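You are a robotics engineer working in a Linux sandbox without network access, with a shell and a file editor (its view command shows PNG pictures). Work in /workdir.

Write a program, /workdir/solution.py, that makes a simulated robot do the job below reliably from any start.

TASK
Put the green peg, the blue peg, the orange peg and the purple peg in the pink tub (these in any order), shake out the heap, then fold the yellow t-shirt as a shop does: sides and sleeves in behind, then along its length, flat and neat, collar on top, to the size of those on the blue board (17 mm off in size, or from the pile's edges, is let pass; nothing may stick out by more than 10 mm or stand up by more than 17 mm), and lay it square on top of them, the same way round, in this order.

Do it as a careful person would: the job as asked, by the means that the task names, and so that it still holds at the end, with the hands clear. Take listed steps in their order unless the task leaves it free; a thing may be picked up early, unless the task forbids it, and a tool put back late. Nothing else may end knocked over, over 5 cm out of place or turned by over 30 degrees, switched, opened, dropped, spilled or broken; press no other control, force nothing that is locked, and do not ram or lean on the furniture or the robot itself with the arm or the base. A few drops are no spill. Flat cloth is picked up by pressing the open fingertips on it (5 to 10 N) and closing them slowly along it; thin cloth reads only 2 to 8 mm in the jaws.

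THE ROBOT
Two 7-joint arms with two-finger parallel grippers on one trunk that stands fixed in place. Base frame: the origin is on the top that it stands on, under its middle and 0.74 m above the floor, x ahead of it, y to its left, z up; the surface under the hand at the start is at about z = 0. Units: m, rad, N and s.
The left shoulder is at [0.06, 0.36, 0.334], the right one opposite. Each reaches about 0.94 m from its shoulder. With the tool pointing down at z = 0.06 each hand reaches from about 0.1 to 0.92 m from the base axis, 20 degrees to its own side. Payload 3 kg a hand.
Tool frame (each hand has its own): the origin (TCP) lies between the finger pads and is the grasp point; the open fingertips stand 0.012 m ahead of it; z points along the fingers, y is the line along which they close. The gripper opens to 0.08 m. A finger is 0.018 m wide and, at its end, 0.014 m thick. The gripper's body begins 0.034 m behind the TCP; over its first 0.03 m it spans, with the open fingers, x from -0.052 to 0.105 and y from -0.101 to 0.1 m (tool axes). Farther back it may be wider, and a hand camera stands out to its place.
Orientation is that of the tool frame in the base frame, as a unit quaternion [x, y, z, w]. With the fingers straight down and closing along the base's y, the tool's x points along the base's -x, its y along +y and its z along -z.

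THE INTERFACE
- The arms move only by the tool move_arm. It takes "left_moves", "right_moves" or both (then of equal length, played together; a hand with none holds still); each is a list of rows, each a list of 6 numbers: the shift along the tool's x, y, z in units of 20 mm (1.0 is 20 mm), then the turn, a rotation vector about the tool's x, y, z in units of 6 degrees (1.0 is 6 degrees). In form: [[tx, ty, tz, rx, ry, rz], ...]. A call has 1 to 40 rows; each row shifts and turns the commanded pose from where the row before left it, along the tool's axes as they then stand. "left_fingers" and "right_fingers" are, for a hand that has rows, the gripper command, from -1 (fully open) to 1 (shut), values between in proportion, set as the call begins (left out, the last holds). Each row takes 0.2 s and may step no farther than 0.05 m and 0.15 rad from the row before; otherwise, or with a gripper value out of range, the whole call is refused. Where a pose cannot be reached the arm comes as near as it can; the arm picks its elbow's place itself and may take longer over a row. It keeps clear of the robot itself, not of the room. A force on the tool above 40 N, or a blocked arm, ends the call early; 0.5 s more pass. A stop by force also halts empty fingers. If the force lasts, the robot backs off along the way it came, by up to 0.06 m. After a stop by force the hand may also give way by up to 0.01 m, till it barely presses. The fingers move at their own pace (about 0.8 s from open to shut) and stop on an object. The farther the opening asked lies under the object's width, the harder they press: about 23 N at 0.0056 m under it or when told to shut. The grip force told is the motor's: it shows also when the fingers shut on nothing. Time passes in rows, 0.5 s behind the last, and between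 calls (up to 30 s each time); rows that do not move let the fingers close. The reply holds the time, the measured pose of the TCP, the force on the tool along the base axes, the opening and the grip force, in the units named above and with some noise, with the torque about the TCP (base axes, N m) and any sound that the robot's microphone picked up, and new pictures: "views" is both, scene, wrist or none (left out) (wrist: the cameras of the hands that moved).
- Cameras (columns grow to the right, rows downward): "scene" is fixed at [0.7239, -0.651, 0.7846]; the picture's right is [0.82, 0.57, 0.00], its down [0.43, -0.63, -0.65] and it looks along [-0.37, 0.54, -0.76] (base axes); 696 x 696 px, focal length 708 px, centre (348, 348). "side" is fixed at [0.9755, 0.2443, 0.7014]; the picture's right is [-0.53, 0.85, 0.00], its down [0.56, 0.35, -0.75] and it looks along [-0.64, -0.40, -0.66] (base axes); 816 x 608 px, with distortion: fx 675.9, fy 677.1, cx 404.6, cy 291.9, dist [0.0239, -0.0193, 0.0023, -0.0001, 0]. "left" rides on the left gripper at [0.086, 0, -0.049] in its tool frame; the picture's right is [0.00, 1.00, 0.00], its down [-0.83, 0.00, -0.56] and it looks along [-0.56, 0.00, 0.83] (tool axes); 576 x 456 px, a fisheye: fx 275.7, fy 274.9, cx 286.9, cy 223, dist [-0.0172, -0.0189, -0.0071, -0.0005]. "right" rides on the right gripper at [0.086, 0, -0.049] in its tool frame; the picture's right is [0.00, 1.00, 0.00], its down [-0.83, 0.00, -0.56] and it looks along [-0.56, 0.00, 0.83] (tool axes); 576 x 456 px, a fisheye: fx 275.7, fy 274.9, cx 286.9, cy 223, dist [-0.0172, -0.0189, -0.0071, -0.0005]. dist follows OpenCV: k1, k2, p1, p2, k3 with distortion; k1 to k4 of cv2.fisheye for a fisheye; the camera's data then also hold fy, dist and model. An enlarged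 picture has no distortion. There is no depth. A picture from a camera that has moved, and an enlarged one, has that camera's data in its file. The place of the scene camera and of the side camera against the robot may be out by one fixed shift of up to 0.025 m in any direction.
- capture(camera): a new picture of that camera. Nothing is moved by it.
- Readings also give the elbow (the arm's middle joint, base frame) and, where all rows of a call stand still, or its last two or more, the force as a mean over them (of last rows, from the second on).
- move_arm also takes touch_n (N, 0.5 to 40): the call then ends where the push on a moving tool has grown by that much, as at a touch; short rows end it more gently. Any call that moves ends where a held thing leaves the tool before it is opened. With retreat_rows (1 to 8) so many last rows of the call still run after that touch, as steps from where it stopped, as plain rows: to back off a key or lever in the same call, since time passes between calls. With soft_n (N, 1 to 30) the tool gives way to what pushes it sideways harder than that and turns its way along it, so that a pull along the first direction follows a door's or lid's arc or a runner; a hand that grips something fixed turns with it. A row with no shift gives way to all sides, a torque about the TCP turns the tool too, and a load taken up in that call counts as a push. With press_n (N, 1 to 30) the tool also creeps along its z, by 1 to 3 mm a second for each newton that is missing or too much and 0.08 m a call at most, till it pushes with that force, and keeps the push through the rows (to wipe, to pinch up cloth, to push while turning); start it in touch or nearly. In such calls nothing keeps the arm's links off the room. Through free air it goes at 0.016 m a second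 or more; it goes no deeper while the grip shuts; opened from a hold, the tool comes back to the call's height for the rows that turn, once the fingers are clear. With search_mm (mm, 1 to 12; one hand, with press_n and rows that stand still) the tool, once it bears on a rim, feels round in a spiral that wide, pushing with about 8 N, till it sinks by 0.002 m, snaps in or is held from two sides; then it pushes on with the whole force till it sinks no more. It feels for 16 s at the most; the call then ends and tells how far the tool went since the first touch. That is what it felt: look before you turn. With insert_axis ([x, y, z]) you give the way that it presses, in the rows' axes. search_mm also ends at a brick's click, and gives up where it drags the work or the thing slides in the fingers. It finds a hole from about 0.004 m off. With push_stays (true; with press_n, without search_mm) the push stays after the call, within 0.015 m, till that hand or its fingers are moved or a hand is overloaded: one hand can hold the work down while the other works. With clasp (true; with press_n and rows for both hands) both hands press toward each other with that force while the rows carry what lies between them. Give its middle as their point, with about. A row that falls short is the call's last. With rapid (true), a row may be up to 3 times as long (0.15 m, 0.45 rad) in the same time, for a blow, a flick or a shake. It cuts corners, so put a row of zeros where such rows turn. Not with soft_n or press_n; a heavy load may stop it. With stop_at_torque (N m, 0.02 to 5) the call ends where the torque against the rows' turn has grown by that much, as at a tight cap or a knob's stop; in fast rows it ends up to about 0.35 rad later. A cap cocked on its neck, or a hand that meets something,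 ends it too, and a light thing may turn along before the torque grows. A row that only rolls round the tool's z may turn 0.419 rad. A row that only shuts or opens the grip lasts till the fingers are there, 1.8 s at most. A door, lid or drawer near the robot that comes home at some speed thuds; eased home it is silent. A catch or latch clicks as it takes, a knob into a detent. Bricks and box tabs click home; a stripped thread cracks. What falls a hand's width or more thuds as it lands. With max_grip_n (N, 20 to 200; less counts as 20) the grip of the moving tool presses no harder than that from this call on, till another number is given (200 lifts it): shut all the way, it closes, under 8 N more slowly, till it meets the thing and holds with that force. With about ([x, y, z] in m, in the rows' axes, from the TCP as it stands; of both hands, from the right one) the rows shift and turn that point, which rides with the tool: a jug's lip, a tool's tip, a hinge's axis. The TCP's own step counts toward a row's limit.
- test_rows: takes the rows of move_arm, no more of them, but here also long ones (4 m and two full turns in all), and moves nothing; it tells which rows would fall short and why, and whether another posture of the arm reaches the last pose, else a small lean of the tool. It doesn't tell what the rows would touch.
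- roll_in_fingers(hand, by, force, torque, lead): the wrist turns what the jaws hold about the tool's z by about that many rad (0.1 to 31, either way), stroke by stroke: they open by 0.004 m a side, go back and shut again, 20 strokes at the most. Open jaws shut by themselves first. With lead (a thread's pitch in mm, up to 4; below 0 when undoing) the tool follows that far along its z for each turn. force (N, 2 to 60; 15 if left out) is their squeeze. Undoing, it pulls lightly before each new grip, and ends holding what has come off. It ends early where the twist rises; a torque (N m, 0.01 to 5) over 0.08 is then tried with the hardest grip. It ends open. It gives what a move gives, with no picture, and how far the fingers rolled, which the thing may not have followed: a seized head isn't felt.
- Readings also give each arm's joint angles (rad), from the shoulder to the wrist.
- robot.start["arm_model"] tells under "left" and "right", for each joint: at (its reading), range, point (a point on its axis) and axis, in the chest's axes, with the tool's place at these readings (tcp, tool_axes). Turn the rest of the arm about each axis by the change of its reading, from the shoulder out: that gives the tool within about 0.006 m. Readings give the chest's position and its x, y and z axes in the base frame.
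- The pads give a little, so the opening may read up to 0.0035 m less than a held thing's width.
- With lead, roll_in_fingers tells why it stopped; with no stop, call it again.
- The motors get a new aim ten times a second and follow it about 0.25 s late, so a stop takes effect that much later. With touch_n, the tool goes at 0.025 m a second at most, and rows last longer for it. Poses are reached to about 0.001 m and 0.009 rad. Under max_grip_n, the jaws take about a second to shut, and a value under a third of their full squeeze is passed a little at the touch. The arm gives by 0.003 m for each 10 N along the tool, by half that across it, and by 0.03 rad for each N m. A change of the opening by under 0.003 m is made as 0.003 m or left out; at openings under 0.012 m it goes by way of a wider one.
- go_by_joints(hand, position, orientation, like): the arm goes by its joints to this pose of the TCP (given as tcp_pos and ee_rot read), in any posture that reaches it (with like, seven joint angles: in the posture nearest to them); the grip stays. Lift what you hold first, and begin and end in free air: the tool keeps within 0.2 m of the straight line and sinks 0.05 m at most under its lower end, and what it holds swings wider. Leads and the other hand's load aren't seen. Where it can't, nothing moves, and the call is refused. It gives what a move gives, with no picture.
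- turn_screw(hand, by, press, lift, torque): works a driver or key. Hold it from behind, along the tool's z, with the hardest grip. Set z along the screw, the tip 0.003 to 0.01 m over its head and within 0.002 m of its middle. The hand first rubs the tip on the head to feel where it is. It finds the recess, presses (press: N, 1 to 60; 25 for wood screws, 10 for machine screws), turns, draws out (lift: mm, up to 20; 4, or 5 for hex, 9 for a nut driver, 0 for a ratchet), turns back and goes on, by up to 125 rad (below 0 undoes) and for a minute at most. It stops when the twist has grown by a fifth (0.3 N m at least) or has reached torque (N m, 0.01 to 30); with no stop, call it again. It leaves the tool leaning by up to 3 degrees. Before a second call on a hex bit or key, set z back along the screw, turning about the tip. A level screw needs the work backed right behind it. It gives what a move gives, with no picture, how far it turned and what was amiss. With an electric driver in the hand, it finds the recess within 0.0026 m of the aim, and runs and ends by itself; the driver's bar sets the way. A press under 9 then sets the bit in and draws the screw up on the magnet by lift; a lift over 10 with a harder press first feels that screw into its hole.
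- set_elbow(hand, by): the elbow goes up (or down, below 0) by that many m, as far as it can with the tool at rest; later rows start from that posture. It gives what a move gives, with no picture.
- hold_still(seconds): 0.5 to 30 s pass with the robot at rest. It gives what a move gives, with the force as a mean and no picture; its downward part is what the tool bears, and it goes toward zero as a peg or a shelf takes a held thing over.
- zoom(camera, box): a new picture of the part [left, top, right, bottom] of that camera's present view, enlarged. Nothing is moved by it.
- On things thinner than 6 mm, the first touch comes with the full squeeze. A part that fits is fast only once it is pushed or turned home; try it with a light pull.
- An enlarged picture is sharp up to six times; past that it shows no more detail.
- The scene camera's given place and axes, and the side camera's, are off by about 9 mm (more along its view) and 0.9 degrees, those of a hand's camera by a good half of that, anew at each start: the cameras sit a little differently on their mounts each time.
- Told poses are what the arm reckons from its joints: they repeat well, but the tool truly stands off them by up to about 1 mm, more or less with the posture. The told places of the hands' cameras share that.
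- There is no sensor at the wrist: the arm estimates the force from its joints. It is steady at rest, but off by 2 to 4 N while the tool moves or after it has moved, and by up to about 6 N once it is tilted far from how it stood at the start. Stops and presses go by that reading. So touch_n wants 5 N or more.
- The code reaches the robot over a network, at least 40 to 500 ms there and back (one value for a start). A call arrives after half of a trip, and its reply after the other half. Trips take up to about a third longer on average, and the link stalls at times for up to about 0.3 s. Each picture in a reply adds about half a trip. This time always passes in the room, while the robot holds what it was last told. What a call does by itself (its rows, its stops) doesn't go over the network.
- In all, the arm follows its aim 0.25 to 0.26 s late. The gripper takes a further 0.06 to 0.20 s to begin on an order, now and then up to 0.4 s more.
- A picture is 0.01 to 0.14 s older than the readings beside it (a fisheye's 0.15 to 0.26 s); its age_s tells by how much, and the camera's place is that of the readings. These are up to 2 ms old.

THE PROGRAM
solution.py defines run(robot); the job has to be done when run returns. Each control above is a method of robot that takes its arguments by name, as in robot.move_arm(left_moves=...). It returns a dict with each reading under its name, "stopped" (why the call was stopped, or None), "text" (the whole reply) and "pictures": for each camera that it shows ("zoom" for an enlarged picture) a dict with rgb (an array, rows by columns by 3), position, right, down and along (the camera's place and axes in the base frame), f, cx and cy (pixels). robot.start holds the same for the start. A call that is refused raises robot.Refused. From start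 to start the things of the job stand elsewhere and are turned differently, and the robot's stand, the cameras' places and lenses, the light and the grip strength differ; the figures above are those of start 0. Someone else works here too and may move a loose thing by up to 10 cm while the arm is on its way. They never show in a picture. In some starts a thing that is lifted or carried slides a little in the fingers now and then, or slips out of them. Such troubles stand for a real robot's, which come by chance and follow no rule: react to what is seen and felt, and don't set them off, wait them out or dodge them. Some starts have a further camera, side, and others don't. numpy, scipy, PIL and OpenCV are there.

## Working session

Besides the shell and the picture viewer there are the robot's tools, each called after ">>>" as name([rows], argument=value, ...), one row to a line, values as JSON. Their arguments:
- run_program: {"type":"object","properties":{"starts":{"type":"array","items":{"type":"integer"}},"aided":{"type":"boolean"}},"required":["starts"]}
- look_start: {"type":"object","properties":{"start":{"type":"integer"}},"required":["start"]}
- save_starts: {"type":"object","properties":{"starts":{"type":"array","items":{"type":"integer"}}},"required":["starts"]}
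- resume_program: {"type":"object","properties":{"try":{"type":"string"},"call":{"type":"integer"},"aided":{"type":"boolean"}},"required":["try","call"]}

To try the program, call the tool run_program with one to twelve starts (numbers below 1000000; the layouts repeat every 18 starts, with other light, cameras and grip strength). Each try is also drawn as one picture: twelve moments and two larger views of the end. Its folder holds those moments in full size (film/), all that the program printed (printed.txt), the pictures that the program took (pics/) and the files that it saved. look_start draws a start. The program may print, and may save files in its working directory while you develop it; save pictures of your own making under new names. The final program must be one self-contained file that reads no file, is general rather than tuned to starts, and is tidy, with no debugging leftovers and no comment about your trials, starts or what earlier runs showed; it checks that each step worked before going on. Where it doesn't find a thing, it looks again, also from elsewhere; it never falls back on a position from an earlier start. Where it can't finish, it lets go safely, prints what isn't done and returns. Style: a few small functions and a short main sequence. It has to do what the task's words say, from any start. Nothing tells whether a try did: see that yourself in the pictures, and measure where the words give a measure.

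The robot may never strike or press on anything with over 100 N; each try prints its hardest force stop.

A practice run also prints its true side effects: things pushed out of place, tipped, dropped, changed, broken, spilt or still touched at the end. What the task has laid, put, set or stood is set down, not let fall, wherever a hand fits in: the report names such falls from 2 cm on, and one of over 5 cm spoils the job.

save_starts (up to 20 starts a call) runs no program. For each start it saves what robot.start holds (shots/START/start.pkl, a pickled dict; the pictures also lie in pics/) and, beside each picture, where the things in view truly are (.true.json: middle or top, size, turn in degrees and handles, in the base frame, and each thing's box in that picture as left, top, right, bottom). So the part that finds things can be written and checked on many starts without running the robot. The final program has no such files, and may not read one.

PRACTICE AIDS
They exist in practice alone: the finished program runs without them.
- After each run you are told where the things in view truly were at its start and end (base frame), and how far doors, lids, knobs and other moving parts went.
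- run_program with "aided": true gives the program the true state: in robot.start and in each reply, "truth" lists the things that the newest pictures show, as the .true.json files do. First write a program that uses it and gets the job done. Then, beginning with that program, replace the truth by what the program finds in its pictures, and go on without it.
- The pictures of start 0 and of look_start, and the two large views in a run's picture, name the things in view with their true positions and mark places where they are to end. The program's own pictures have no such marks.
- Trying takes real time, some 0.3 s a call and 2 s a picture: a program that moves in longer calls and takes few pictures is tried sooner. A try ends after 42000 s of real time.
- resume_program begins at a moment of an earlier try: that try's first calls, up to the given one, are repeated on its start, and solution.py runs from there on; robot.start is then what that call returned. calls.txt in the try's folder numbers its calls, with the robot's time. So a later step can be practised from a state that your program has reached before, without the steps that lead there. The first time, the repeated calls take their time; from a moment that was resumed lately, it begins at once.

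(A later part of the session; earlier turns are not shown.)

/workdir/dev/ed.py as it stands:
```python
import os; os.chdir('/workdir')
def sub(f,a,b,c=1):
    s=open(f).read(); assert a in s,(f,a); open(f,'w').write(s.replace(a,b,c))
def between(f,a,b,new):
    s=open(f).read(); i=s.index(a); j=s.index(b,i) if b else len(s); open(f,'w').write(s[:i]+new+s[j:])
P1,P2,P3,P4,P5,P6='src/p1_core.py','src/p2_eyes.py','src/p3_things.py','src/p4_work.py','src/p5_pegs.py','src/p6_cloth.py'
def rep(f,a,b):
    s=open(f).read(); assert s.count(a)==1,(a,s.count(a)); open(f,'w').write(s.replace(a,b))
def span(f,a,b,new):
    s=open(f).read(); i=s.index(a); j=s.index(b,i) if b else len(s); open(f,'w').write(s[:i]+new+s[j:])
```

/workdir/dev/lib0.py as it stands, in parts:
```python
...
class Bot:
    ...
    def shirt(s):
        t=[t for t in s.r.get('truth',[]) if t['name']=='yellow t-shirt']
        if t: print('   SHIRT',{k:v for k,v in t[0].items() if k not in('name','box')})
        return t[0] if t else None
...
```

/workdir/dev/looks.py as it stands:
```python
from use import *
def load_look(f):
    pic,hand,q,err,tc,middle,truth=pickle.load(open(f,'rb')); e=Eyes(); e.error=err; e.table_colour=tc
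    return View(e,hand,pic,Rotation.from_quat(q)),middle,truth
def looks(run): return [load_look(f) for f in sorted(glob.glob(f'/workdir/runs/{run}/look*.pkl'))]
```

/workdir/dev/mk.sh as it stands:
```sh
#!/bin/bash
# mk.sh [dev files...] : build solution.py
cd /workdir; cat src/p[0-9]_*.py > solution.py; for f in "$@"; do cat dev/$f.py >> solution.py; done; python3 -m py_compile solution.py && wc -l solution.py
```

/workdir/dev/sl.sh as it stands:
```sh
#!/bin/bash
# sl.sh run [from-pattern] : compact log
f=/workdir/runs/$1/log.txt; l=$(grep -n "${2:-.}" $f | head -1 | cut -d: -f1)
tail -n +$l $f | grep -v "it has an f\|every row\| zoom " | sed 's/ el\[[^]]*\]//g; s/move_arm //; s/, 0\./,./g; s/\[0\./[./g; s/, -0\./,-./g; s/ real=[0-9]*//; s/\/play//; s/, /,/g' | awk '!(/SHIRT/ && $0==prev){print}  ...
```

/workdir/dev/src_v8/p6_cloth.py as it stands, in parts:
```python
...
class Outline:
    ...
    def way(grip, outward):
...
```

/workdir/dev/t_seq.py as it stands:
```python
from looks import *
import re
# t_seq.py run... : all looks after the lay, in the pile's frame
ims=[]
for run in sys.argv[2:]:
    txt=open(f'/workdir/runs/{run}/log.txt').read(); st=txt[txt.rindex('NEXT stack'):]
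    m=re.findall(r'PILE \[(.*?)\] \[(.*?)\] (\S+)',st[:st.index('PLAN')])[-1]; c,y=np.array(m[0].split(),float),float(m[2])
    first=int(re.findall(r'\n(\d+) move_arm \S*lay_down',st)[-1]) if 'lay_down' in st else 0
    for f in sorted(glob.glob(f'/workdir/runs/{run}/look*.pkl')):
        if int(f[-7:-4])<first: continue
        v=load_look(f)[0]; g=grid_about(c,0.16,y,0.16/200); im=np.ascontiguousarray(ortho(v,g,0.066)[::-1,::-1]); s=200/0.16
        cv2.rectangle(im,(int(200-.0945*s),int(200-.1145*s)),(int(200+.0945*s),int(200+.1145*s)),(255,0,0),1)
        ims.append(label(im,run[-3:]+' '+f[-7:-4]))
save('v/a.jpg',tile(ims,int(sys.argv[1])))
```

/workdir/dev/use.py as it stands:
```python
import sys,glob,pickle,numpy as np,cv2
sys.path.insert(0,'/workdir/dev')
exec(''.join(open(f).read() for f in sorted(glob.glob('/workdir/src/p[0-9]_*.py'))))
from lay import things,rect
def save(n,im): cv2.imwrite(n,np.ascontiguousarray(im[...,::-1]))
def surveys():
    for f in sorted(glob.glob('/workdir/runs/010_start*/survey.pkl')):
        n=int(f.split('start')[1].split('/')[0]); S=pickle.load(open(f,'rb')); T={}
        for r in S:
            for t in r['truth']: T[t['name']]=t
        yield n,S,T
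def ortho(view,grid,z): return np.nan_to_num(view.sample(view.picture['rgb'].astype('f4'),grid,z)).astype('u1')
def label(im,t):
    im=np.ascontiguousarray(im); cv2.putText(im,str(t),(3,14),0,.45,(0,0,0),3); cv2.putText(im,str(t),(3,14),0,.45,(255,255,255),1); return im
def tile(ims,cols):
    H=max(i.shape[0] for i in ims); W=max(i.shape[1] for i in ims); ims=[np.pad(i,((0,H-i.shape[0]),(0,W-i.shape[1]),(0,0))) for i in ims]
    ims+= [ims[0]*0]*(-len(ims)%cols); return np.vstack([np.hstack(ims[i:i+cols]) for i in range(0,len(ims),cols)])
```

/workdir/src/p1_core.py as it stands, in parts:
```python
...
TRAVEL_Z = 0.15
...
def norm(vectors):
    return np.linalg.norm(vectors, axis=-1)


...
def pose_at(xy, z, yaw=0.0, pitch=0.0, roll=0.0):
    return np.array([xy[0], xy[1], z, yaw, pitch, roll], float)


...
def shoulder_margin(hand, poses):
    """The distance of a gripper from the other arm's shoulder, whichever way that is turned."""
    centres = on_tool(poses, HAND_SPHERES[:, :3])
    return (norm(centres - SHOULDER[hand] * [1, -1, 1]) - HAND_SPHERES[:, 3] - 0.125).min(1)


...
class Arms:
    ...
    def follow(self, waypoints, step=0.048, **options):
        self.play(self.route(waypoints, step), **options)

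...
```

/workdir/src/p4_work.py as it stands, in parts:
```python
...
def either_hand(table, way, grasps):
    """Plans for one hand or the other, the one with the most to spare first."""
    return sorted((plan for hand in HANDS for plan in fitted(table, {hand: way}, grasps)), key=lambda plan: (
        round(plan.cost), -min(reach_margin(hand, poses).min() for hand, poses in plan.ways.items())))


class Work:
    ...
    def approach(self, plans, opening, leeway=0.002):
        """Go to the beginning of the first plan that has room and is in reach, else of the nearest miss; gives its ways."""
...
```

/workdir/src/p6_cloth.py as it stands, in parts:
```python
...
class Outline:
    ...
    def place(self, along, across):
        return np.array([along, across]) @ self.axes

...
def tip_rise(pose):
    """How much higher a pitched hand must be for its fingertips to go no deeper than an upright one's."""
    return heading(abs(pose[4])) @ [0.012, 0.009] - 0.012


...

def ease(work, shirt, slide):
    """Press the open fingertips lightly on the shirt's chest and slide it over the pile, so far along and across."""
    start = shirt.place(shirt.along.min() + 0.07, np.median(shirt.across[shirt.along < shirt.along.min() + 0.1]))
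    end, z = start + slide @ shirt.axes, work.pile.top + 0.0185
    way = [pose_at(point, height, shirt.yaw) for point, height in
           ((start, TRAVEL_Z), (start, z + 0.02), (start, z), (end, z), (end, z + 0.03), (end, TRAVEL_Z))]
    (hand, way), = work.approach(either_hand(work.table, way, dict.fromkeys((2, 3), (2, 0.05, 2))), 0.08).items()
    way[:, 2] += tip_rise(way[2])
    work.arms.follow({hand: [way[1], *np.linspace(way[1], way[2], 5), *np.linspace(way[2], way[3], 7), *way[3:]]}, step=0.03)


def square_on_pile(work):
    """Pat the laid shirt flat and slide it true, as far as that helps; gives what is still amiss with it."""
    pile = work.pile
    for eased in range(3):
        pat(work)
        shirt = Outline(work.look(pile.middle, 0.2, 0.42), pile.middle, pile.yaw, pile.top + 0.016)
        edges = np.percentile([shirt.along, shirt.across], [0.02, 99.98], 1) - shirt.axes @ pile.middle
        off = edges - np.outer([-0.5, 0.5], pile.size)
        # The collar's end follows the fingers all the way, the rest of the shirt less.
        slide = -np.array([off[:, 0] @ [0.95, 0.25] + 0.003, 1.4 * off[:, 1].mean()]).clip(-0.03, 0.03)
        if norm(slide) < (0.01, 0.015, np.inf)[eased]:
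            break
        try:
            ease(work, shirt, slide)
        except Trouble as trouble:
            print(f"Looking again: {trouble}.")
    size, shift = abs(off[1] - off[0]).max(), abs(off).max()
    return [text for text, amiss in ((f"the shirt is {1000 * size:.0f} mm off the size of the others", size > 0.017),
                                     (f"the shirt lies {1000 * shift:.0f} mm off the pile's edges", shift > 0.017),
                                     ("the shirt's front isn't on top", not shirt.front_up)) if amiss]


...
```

```bash
cd /workdir; PYTHONPATH=dev:$PYTHONPATH python3 - <<'E'
from ed import *
span(P6,'def ease(work','def square_on_pile','''def ease_plans(table, start, end, yaw, z):
    """Plans that slide the fingertips between two places, side by side or as nearly so as there is room for."""
    stops = ((start, TRAVEL_Z), (start, z + 0.02), (start, z), (end, z), (end, z + 0.03), (end, TRAVEL_Z))
    plans = [(plan.cost + abs(turn) / 3, plan) for turn in (0, -25, 25, -50, 50) for plan in either_hand(
        table, [pose_at(point, height, yaw + turn) for point, height in stops], dict.fromkeys((2, 3), (2, 0.1, 2)))]
    return [plan for _, plan in sorted(plans, key=lambda entry: round(entry[0]))]


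def ease(work, shirt, slide):
    """Press the open fingertips lightly on the shirt's chest and slide it over the pile, so far along and across."""
    start = shirt.place(shirt.along.min() + 0.075, np.median(shirt.across[shirt.along < shirt.along.min() + 0.1]))
    plans = ease_plans(work.table, start, start + slide @ shirt.axes, shirt.yaw, work.pile.top + 0.0185)
    (hand, way), = work.approach(plans, 0.08).items()
    way[:, 2] += tip_rise(way[2])
    work.arms.follow({hand: [way[1], *np.linspace(way[1], way[2], 5), *np.linspace(way[2], way[3], 7), *way[3:]]}, step=0.03)


''')
E
cd dev; export OMP_NUM_THREADS=1; sed -i 's/^    E=either_hand.*/    import time; t0=time.process_time(); E=ease_plans(T,a,b,p.yaw,z); tt=time.process_time()-t0/; s/print(L,p.middle.round(2),round(p.yaw),.*/print(L,round(p.yaw),"%.1f"%tt,*[f(e,3) for e in E[:3]],sep=" | ")/' t_pat2.py; python3 t_pat2.py; cd ..; bash dev/mk.sh log r4 r7; cd dev; python3 t_res.py | tail -3
```

```text
0 | 43 | 0.4 | r lack 0.000 cost 1 [198  -8   0] | r lack 0.000 cost 1 [18  8  0] | r lack 0.000 cost 0 [173  -1   0]
1 | 61 | 0.3 | r lack 0.000 cost 0 [61  0  0] | r lack 0.000 cost 0 [241   0   0] | r lack 0.000 cost 0 [86  0  0]
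2 | 35 | 0.4 | r lack 0.000 cost 0 [190  -7   0] | r lack 0.000 cost 0 [10  7  0] | r lack 0.000 cost 1 [60 -8  0]
3 | 28 | 0.3 | r lack 0.000 cost 0 [208   0   0] | r lack 0.000 cost 0 [28  0  0] | r lack 0.000 cost 0 [182   0   0]
4 | 30 | 0.2 | r lack 0.000 cost 0 [210   0   0] | r lack 0.000 cost 0 [30  0  0] | r lack 0.000 cost 0 [185   0   0]
5 | -18 | 0.3 | l lack 0.000 cost 0 [-18   0   0] | l lack 0.000 cost 0 [-43   0   0] | l lack 0.000 cost 0 [7 0 0]
6 | 46 | 0.3 | r lack 0.000 cost 0 [201   0   0] | r lack 0.000 cost 0 [21  0  0] | r lack 0.000 cost 0 [71  0  0]
7 | 42 | 0.3 | r lack 0.000 cost 0 [197   0   0] | r lack 0.000 cost 0 [17  0  0] | r lack 0.000 cost 0 [67 -3  0]
8 | 26 | 0.3 | r lack 0.000 cost 0 [206   0   0] | r lack 0.000 cost 0 [26  0  0] | r lack 0.000 cost 0 [181   0   0]
9 | 47 | 0.5 | r lack 0.000 cost 7 [22 18  0] | r lack 0.000 cost 7 [202 -19   0] | r lack 0.000 cost 0 [177  -1   0]
10 | 37 | 0.3 | r lack 0.000 cost 0 [37  0  0] | r lack 0.000 cost 0 [217   0   0] | r lack 0.000 cost 0 [192   0   0]
11 | 70 | 0.3 | r lack 0.000 cost 0 [70  0  0] | r lack 0.000 cost 0 [250   0   0] | r lack 0.000 cost 0 [45  0  0]
12 | 42 | 0.3 | r lack 0.000 cost 4 [ 42 -12   0] | r lack 0.000 cost 4 [222  12   0] | r lack 0.000 cost 0 [66  0  0]
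13 | 70 | 0.3 | r lack 0.000 cost 0 [70  0  0] | r lack 0.000 cost 0 [250   0   0] | r lack 0.000 cost 0 [45  0  0]
14 | 43 | 0.3 | r lack 0.000 cost 0 [43 -1  0] | r lack 0.000 cost 0 [223   1   0] | r lack 0.000 cost 0 [68  0  0]
15 | 69 | 0.3 | r lack 0.000 cost 0 [69  0  0] | r lack 0.000 cost 0 [249   0   0] | r lack 0.000 cost 0 [44  0  0]
16 | 66 | 0.3 | r lack 0.000 cost 0 [66  0  0] | r lack 0.000 cost 0 [246   0   0] | r lack 0.000 cost 0 [41  0  0]
17 | 22 | 0.5 | r lack 0.000 cost 8 [177 -21   0] | r lack 0.000 cost 8 [-3 20  0] | r lack 0.000 cost 0 [152   0   0]
1554 solution.py
u -111 118 v -126 95 0.092
['the shirt is 32 mm off the size of the others', "the shirt lies 32 mm off the pile's edges"]
calls 18 real 7
```

>>> resume_program(try="036_start396", call=105, aided=true)

```text
start 396: the program ran to its end; ended at 419 s after 39 calls; force stops 0; side effects: none; picture: runs/039_start396/film.png
truly, at the start (base frame, m): green peg middle [0.622, 0.008, 0.009], turned 157.0 degrees; tub top [0.553, -0.319, 0.004], turned 114.0 degrees; blue peg middle [0.556, 0.096, 0.009], turned 135.0 degrees; orange peg middle [0.479, 0.177, 0.009], turned 149.0 degrees; purple peg middle [0.545, -0.037, 0.009], turned -84.0 degrees; yellow t-shirt middle [0.464, -0.528, 0.032], its own corners (two of the hem, then the upper outer ends) [[0.522, -0.473, 0.001], [0.471, -0.526, 0.001], [0.362, -0.484, 0.001], [0.555, -0.551, 0.001]], the middle of its top edge [0.385, -0.565, 0.005], 21% lying open; pink tub middle [0.553, -0.319, 0.028], turned 114.0 degrees; folded white t-shirt middle [0.262, 0.258, 0.039], turned 135.0 degrees; folded red t-shirt middle [0.264, 0.258, 0.018], turned 132.0 degrees; laundry board middle [0.266,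 0.258, 0.004], turned 133.0 degrees
truly, at the end (base frame, m): green peg middle [0.534, -0.313, 0.013], turned 68.0 degrees; tub top [0.553, -0.319, 0.004], turned 114.0 degrees; blue peg middle [0.565, -0.326, 0.013], turned 69.0 degrees; orange peg middle [0.543, -0.337, 0.03], turned 158.0 degrees; purple peg middle [0.561, -0.303, 0.03], turned -23.0 degrees; yellow t-shirt middle [0.266, 0.266, 0.063], its own corners (two of the hem, then the upper outer ends) [[0.23, 0.15, 0.051], [0.183, 0.232, 0.054], [0.239, 0.213, 0.057], [0.249, 0.253, 0.072]], the middle of its top edge [0.182, 0.197, 0.051], 25% lying open; folded white t-shirt middle [0.262, 0.258, 0.039], turned 135.0 degrees; folded red t-shirt middle [0.264, 0.258, 0.018], turned 132.0 degrees; laundry board middle [0.266, 0.258, 0.004], turned 133.0 degrees
u -96 114 v -82 110 0.091
ease [-22. -20.]
u -105 110 v -86 102 0.087
ease [-11. -13.]
u -110 110 v -86 100 0.087
[]
calls 39 real 661
```

```bash
cd /workdir/dev; export OMP_NUM_THREADS=1; python3 t_seq.py 3 039_start396; bash sl.sh 039_start396 . | grep -v "SHIRT\|^       right" | cut -c1-210 | tail -50
```

```text
       ['right hand would fall short: row 15,23,24 (row 15: the arm would meet the other arm; short by 0.011 m and 0.035 rad; another posture of the arm reaches the last pose)']
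3 ready/go/travel t=302.6  | l5 [.2803,.6998,.3197] [0,0,0] F[-1.0,.6,.3] g0.0794 0.0 | r5 [.303,.2065,.1496] [134,0,0] F[-0.2,.6,1.3] g0.0799 0.1
4 test_rows plan_logged/approach/ready/shortfall t=None 
       ['right hand would fall short: row 16,20 (row 16: the arm would meet the other arm; short by 0.004 m and 0.017 rad; another posture of the arm reaches the last pose)']
5 ready/go/travel t=304.3  | l5 [.2801,.6997,.3196] [0,0,0] F[-1.3,1.1,.9] g0.0794 0.0 | r5 [.3037,.2074,.1496] [133,0,0] F[.2,-.2,1.2] g0.0799 0.0
6 test_rows plan_logged/approach/ready/shortfall t=None 
       ['right hand would fall short: row 15,19 (row 15: the arm would meet the other arm; short by 0.008 m and 0.017 rad; another posture of the arm reaches the last pose)']
7 ready/go/travel t=310.0  | l25 [.2801,.6997,.3207] [0,0,0] F[-1.4,1.0,1.1] g0.0794 0.0 | r25 [.3039,.2074,.1504] [-45,4,-1] F[-0.7,.0,.5] g0.0799 0.1
8 test_rows plan_logged/approach/ready/shortfall t=None 
       ['right hand would fall short: row 15,21,22,23,24,25,29 (row 15: the arm would meet the other arm; short by 0.011 m and 0.07 rad; another posture of the arm reaches the last pose)']
9 ready/go/travel t=316.1  | l23 [.3046,.2077,.1496] [-46,9,0] F[.5,.5,.3] g0.0794 0.1 | r23 [.3826,-.5795,.317] [15,0,0] F[-0.1,-1.0,.8] g0.0799 0.1
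10 test_rows plan_logged/approach/ready/shortfall t=None 
   PLAN #5 lack 0.000 cost 185 cpu 0.1
       left [[.304,.207,.15,-47,9,0],[.304,.207,.112,-46,10,0],[.304,.207,.07,-47,8,0],[.304,.207,.07,-47,8,0],[.304,.207,.112,-46,10,2],[.273,.239,.112,-46,21,0],[.273,.239,.07,-47,20,0],[.273,.239,.07,-47,20,
11 square_on_pile/pat/follow t=324.8  | l40 [.2818,.3047,.0748] [-47,28,-1] F[.1,4.0,10.6] g0.0794 0.4
12 square_on_pile/pat/follow t=330.7  | l19 [.3377,.242,.1497] [-46,4,0] F[-0.4,1.0,-1.7] g0.0794 0.0
13 look/go/travel t=336.7  | l23 [.2794,.6994,.3198] [0,0,0] F[.3,-.2,-2.9] g0.0794 0.1 | r23 [.3487,.2306,.3408] [-18,22,0] F[-0.2,-.9,2.8] g0.0799 0.1
15 go_by_joints square_on_pile/look_saved/look/untwist t=339.4  left [.2798,.6997,.3197] [-0.915,-.424,-.077,2.543,-.038,1.021,-.969]
   EASE [-0.022 -0.02 ]
16 ready/go/travel t=348.8  | l37 [.2798,.6998,.3198] [0,0,0] F[.3,1.7,-2.2] g0.0794 0.0 | r37 [.2357,.2568,.1507] [-137,-13,1] F[-0.2,-.5,2.3] g0.0799 0.0
17 test_rows plan_logged/approach/ready/shortfall t=None 
   PLAN #1 lack 0.000 cost 7 cpu 0.0
18 ease/ease/follow t=353.1  | r18 [.2328,.2259,.1523] [-137,-4,0] F[-0.4,.8,-.8] g0.0799 0.1
19 ready/go/travel t=358.9  | l15 [.2798,.6999,.3198] [0,0,0] F[.2,1.5,-1.7] g0.0794 0.0 | r15 [.3034,.2079,.1495] [133,0,0] F[-0.9,-.5,.9] g0.0799 0.0
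20 test_rows plan_logged/approach/ready/shortfall t=None 
       ['right hand would fall short: row 16,17,18,20,23,24 (row 16: the arm would meet the other arm; short by 0.004 m and 0.017 rad; another posture of the arm reaches the last pose)']
21 ready/go/travel t=360.6  | l5 [.2798,.6999,.3198] [0,0,0] F[.6,1.3,-2.0] g0.0794 0.1 | r5 [.3035,.2067,.1506] [133,0,0] F[-0.5,-.6,.4] g0.0799 0.0
22 test_rows plan_logged/approach/ready/shortfall t=None 
   PLAN #2 lack 0.000 cost 1 cpu 0.0
23 square_on_pile/pat/follow t=370.6  | r40 [.2846,.3007,.0736] [133,0,1] F[-1.2,-1.4,10.4] g0.0799 0.4
24 set_elbow pat/follow/raise_elbows t=372.0 
       ['right hand out of reach,approached as far as the arm can: row 1']
25 square_on_pile/pat/follow t=376.2  | r18 [.3392,.2403,.1461] [133,0,0] F[-1.4,-.2,.0] g0.0799 0.0
26 look/go/travel t=381.8  | l25 [.2799,.6997,.3197] [0,0,0] F[-0.3,.7,-1.9] g0.0794 0.0 | r25 [.3476,.2309,.3425] [-18,22,0] F[-0.5,-.4,1.5] g0.0799 0.1
   EASE [-0.011 -0.013]
28 ready/go/travel t=385.8  | l13 [.2798,.6999,.3197] [0,0,0] F[-0.8,.5,-1.8] g0.0794 0.1 | r13 [.2344,.243,.1493] [43,9,0] F[-1.0,-.7,.9] g0.0799 0.0
29 test_rows plan_logged/approach/ready/shortfall t=None 
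   PLAN #1 lack 0.000 cost 4 cpu 0.0
30 ease/ease/follow t=390.1  | r18 [.2342,.2263,.1511] [43,3,0] F[-0.1,-.1,.3] g0.0799 0.1
31 ready/go/travel t=395.7  | l15 [.2797,.6999,.3197] [0,0,0] F[-1.0,.0,-1.2] g0.0794 0.1 | r15 [.3038,.2077,.1504] [133,0,0] F[-1.2,-.6,.9] g0.0799 0.1
32 test_rows plan_logged/approach/ready/shortfall t=None 
       ['right hand would fall short: row 16,17,18,20,23,24 (row 16: the arm would meet the other arm; short by 0.007 m and 0.035 rad; another posture of the arm reaches the last pose)']
33 ready/go/travel t=397.4  | l5 [.2805,.7003,.3203] [0,0,0] F[-0.7,.1,-1.1] g0.0794 0.1 | r5 [.3042,.2067,.1504] [133,0,0] F[-1.1,.1,1.1] g0.0799 0.0
34 test_rows plan_logged/approach/ready/shortfall t=None 
   PLAN #2 lack 0.000 cost 1 cpu 0.0
35 square_on_pile/pat/follow t=407.0  | r40 [.2839,.3008,.074] [133,0,0] F[.2,-1.4,10.0] g0.0799 0.3
36 set_elbow pat/follow/raise_elbows t=408.4 
       ['right hand out of reach,approached as far as the arm can: row 1']
37 square_on_pile/pat/follow t=412.6  | r18 [.3386,.24,.1465] [133,0,0] F[-1.1,.1,-.3] g0.0799 0.1
38 look/go/travel t=418.2  | l25 [.2805,.7003,.3203] [0,0,0] F[.2,-.3,-1.6] g0.0794 0.0 | r25 [.3486,.2304,.3425] [-18,22,0] F[-0.2,.2,1.7] g0.0799 0.0
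```

View /workdir/dev/v/a.jpg

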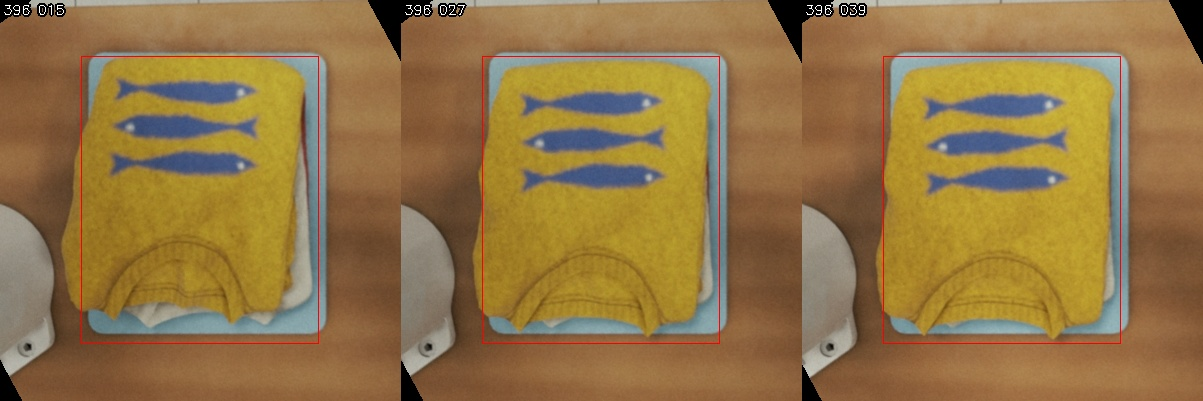

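```bash
cd /workdir; PYTHONPATH=dev:$PYTHONPATH python3 - <<'E'
from ed import *
span(P6,'''        # The collar's end follows''','''        try:
            ease(''','''        error = np.array([off[:, 0] @ [0.8, 0.2] + 0.003, off[:, 1].mean()])
        if norm(error) < (0.008, 0.01, np.inf)[eased]:
            break
''')
rep(P6,'''            ease(work, shirt, slide)
''','''            ease(work, shirt, (-1.7 * error).clip(-0.035, 0.035))  # the shirt follows the fingers only part of the way
''')
rep(P1,'HAND_SPHERES[:, 3] - 0.125','HAND_SPHERES[:, 3] - 0.135')
E
cd dev; export OMP_NUM_THREADS=1; cd ..; bash dev/mk.sh log r4 r7; cd dev; python3 t_res.py | tail -2; timeout 250 python3 dry.py 0 2>&1 | tail -15 | cut -c1-200; cd ..; rm -rf dev/src_v17; cp -r src dev/src_v17; bash dev/mk.sh log; sed -n '/^def square_on_pile/,/^ROUNDS/p' src/p6_cloth.py
```

```text
1553 solution.py
['the shirt is 32 mm off the size of the others', "the shirt lies 32 mm off the pile's edges"]
calls 18 real 6
0 
   fold_shirt #1 lack 0.000 cost 13 t 2.7 {'l': [(-40, 44, 0), (-40, -20, 0), (-40, 10, -16)], 'r': [(140, -23, 0), (140, -24, 0), (140, -60, 0)]}
   !! 57 ['stack', 'lay_down', 'follow'] left (np.float64(-0.015), 'reach', 4, [0.2, 0.28, 0.22, -51.38, 9.88, -38.44])
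   calls 62 time 197
1517 solution.py
def square_on_pile(work):
    """Pat the laid shirt flat and slide it true, as far as that helps; gives what is still amiss with it."""
    pile = work.pile
    for eased in range(3):
        pat(work)
        shirt = Outline(work.look(pile.middle, 0.2, 0.42), pile.middle, pile.yaw, pile.top + 0.016)
        edges = np.percentile([shirt.along, shirt.across], [0.02, 99.98], 1) - shirt.axes @ pile.middle
        off = edges - np.outer([-0.5, 0.5], pile.size)
        error = np.array([off[:, 0] @ [0.8, 0.2] + 0.003, off[:, 1].mean()])
        if norm(error) < (0.008, 0.01, np.inf)[eased]:
            break
        try:
            ease(work, shirt, (-1.7 * error).clip(-0.035, 0.035))  # the shirt follows the fingers only part of the way
        except Trouble as trouble:
            print(f"Looking again: {trouble}.")
    size, shift = abs(off[1] - off[0]).max(), abs(off).max()
    return [text for text, amiss in ((f"the shirt is {1000 * size:.0f} mm off the size of the others", size > 0.017),
                                     (f"the shirt lies {1000 * shift:.0f} mm off the pile's edges", shift > 0.017),
                                     ("the shirt's front isn't on top", not shirt.front_up)) if amiss]


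ROUNDS = 12
```

```bash
cd /workdir; ls; wc -l solution.py
```

```text
__pycache__
dev
pics
runs
shots
solution.py
src
start0
1517 solution.py
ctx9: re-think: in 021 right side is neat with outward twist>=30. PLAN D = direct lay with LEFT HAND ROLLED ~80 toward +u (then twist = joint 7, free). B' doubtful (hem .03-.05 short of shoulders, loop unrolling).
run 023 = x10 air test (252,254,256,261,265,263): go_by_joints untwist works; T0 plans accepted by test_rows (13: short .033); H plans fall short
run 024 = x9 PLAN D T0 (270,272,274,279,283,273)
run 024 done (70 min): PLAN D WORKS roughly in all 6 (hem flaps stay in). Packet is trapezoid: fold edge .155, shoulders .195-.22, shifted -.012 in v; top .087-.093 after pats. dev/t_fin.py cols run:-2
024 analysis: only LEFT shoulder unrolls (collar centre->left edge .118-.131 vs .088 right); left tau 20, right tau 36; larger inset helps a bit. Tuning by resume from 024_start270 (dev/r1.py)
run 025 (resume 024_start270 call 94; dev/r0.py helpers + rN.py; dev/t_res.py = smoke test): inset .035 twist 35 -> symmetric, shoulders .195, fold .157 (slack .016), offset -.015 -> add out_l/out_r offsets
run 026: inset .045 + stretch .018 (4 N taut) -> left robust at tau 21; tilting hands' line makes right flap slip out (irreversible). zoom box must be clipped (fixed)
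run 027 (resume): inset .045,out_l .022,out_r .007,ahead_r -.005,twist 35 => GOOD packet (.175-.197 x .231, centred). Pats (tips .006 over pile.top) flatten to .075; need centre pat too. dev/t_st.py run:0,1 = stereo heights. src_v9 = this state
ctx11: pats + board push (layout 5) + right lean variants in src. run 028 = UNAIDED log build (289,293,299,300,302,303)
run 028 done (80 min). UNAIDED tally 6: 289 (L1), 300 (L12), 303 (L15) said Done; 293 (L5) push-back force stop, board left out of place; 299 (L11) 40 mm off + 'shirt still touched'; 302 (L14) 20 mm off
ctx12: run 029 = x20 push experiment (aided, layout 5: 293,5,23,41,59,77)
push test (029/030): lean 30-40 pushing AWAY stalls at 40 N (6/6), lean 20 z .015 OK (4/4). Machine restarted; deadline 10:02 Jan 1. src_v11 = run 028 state
```

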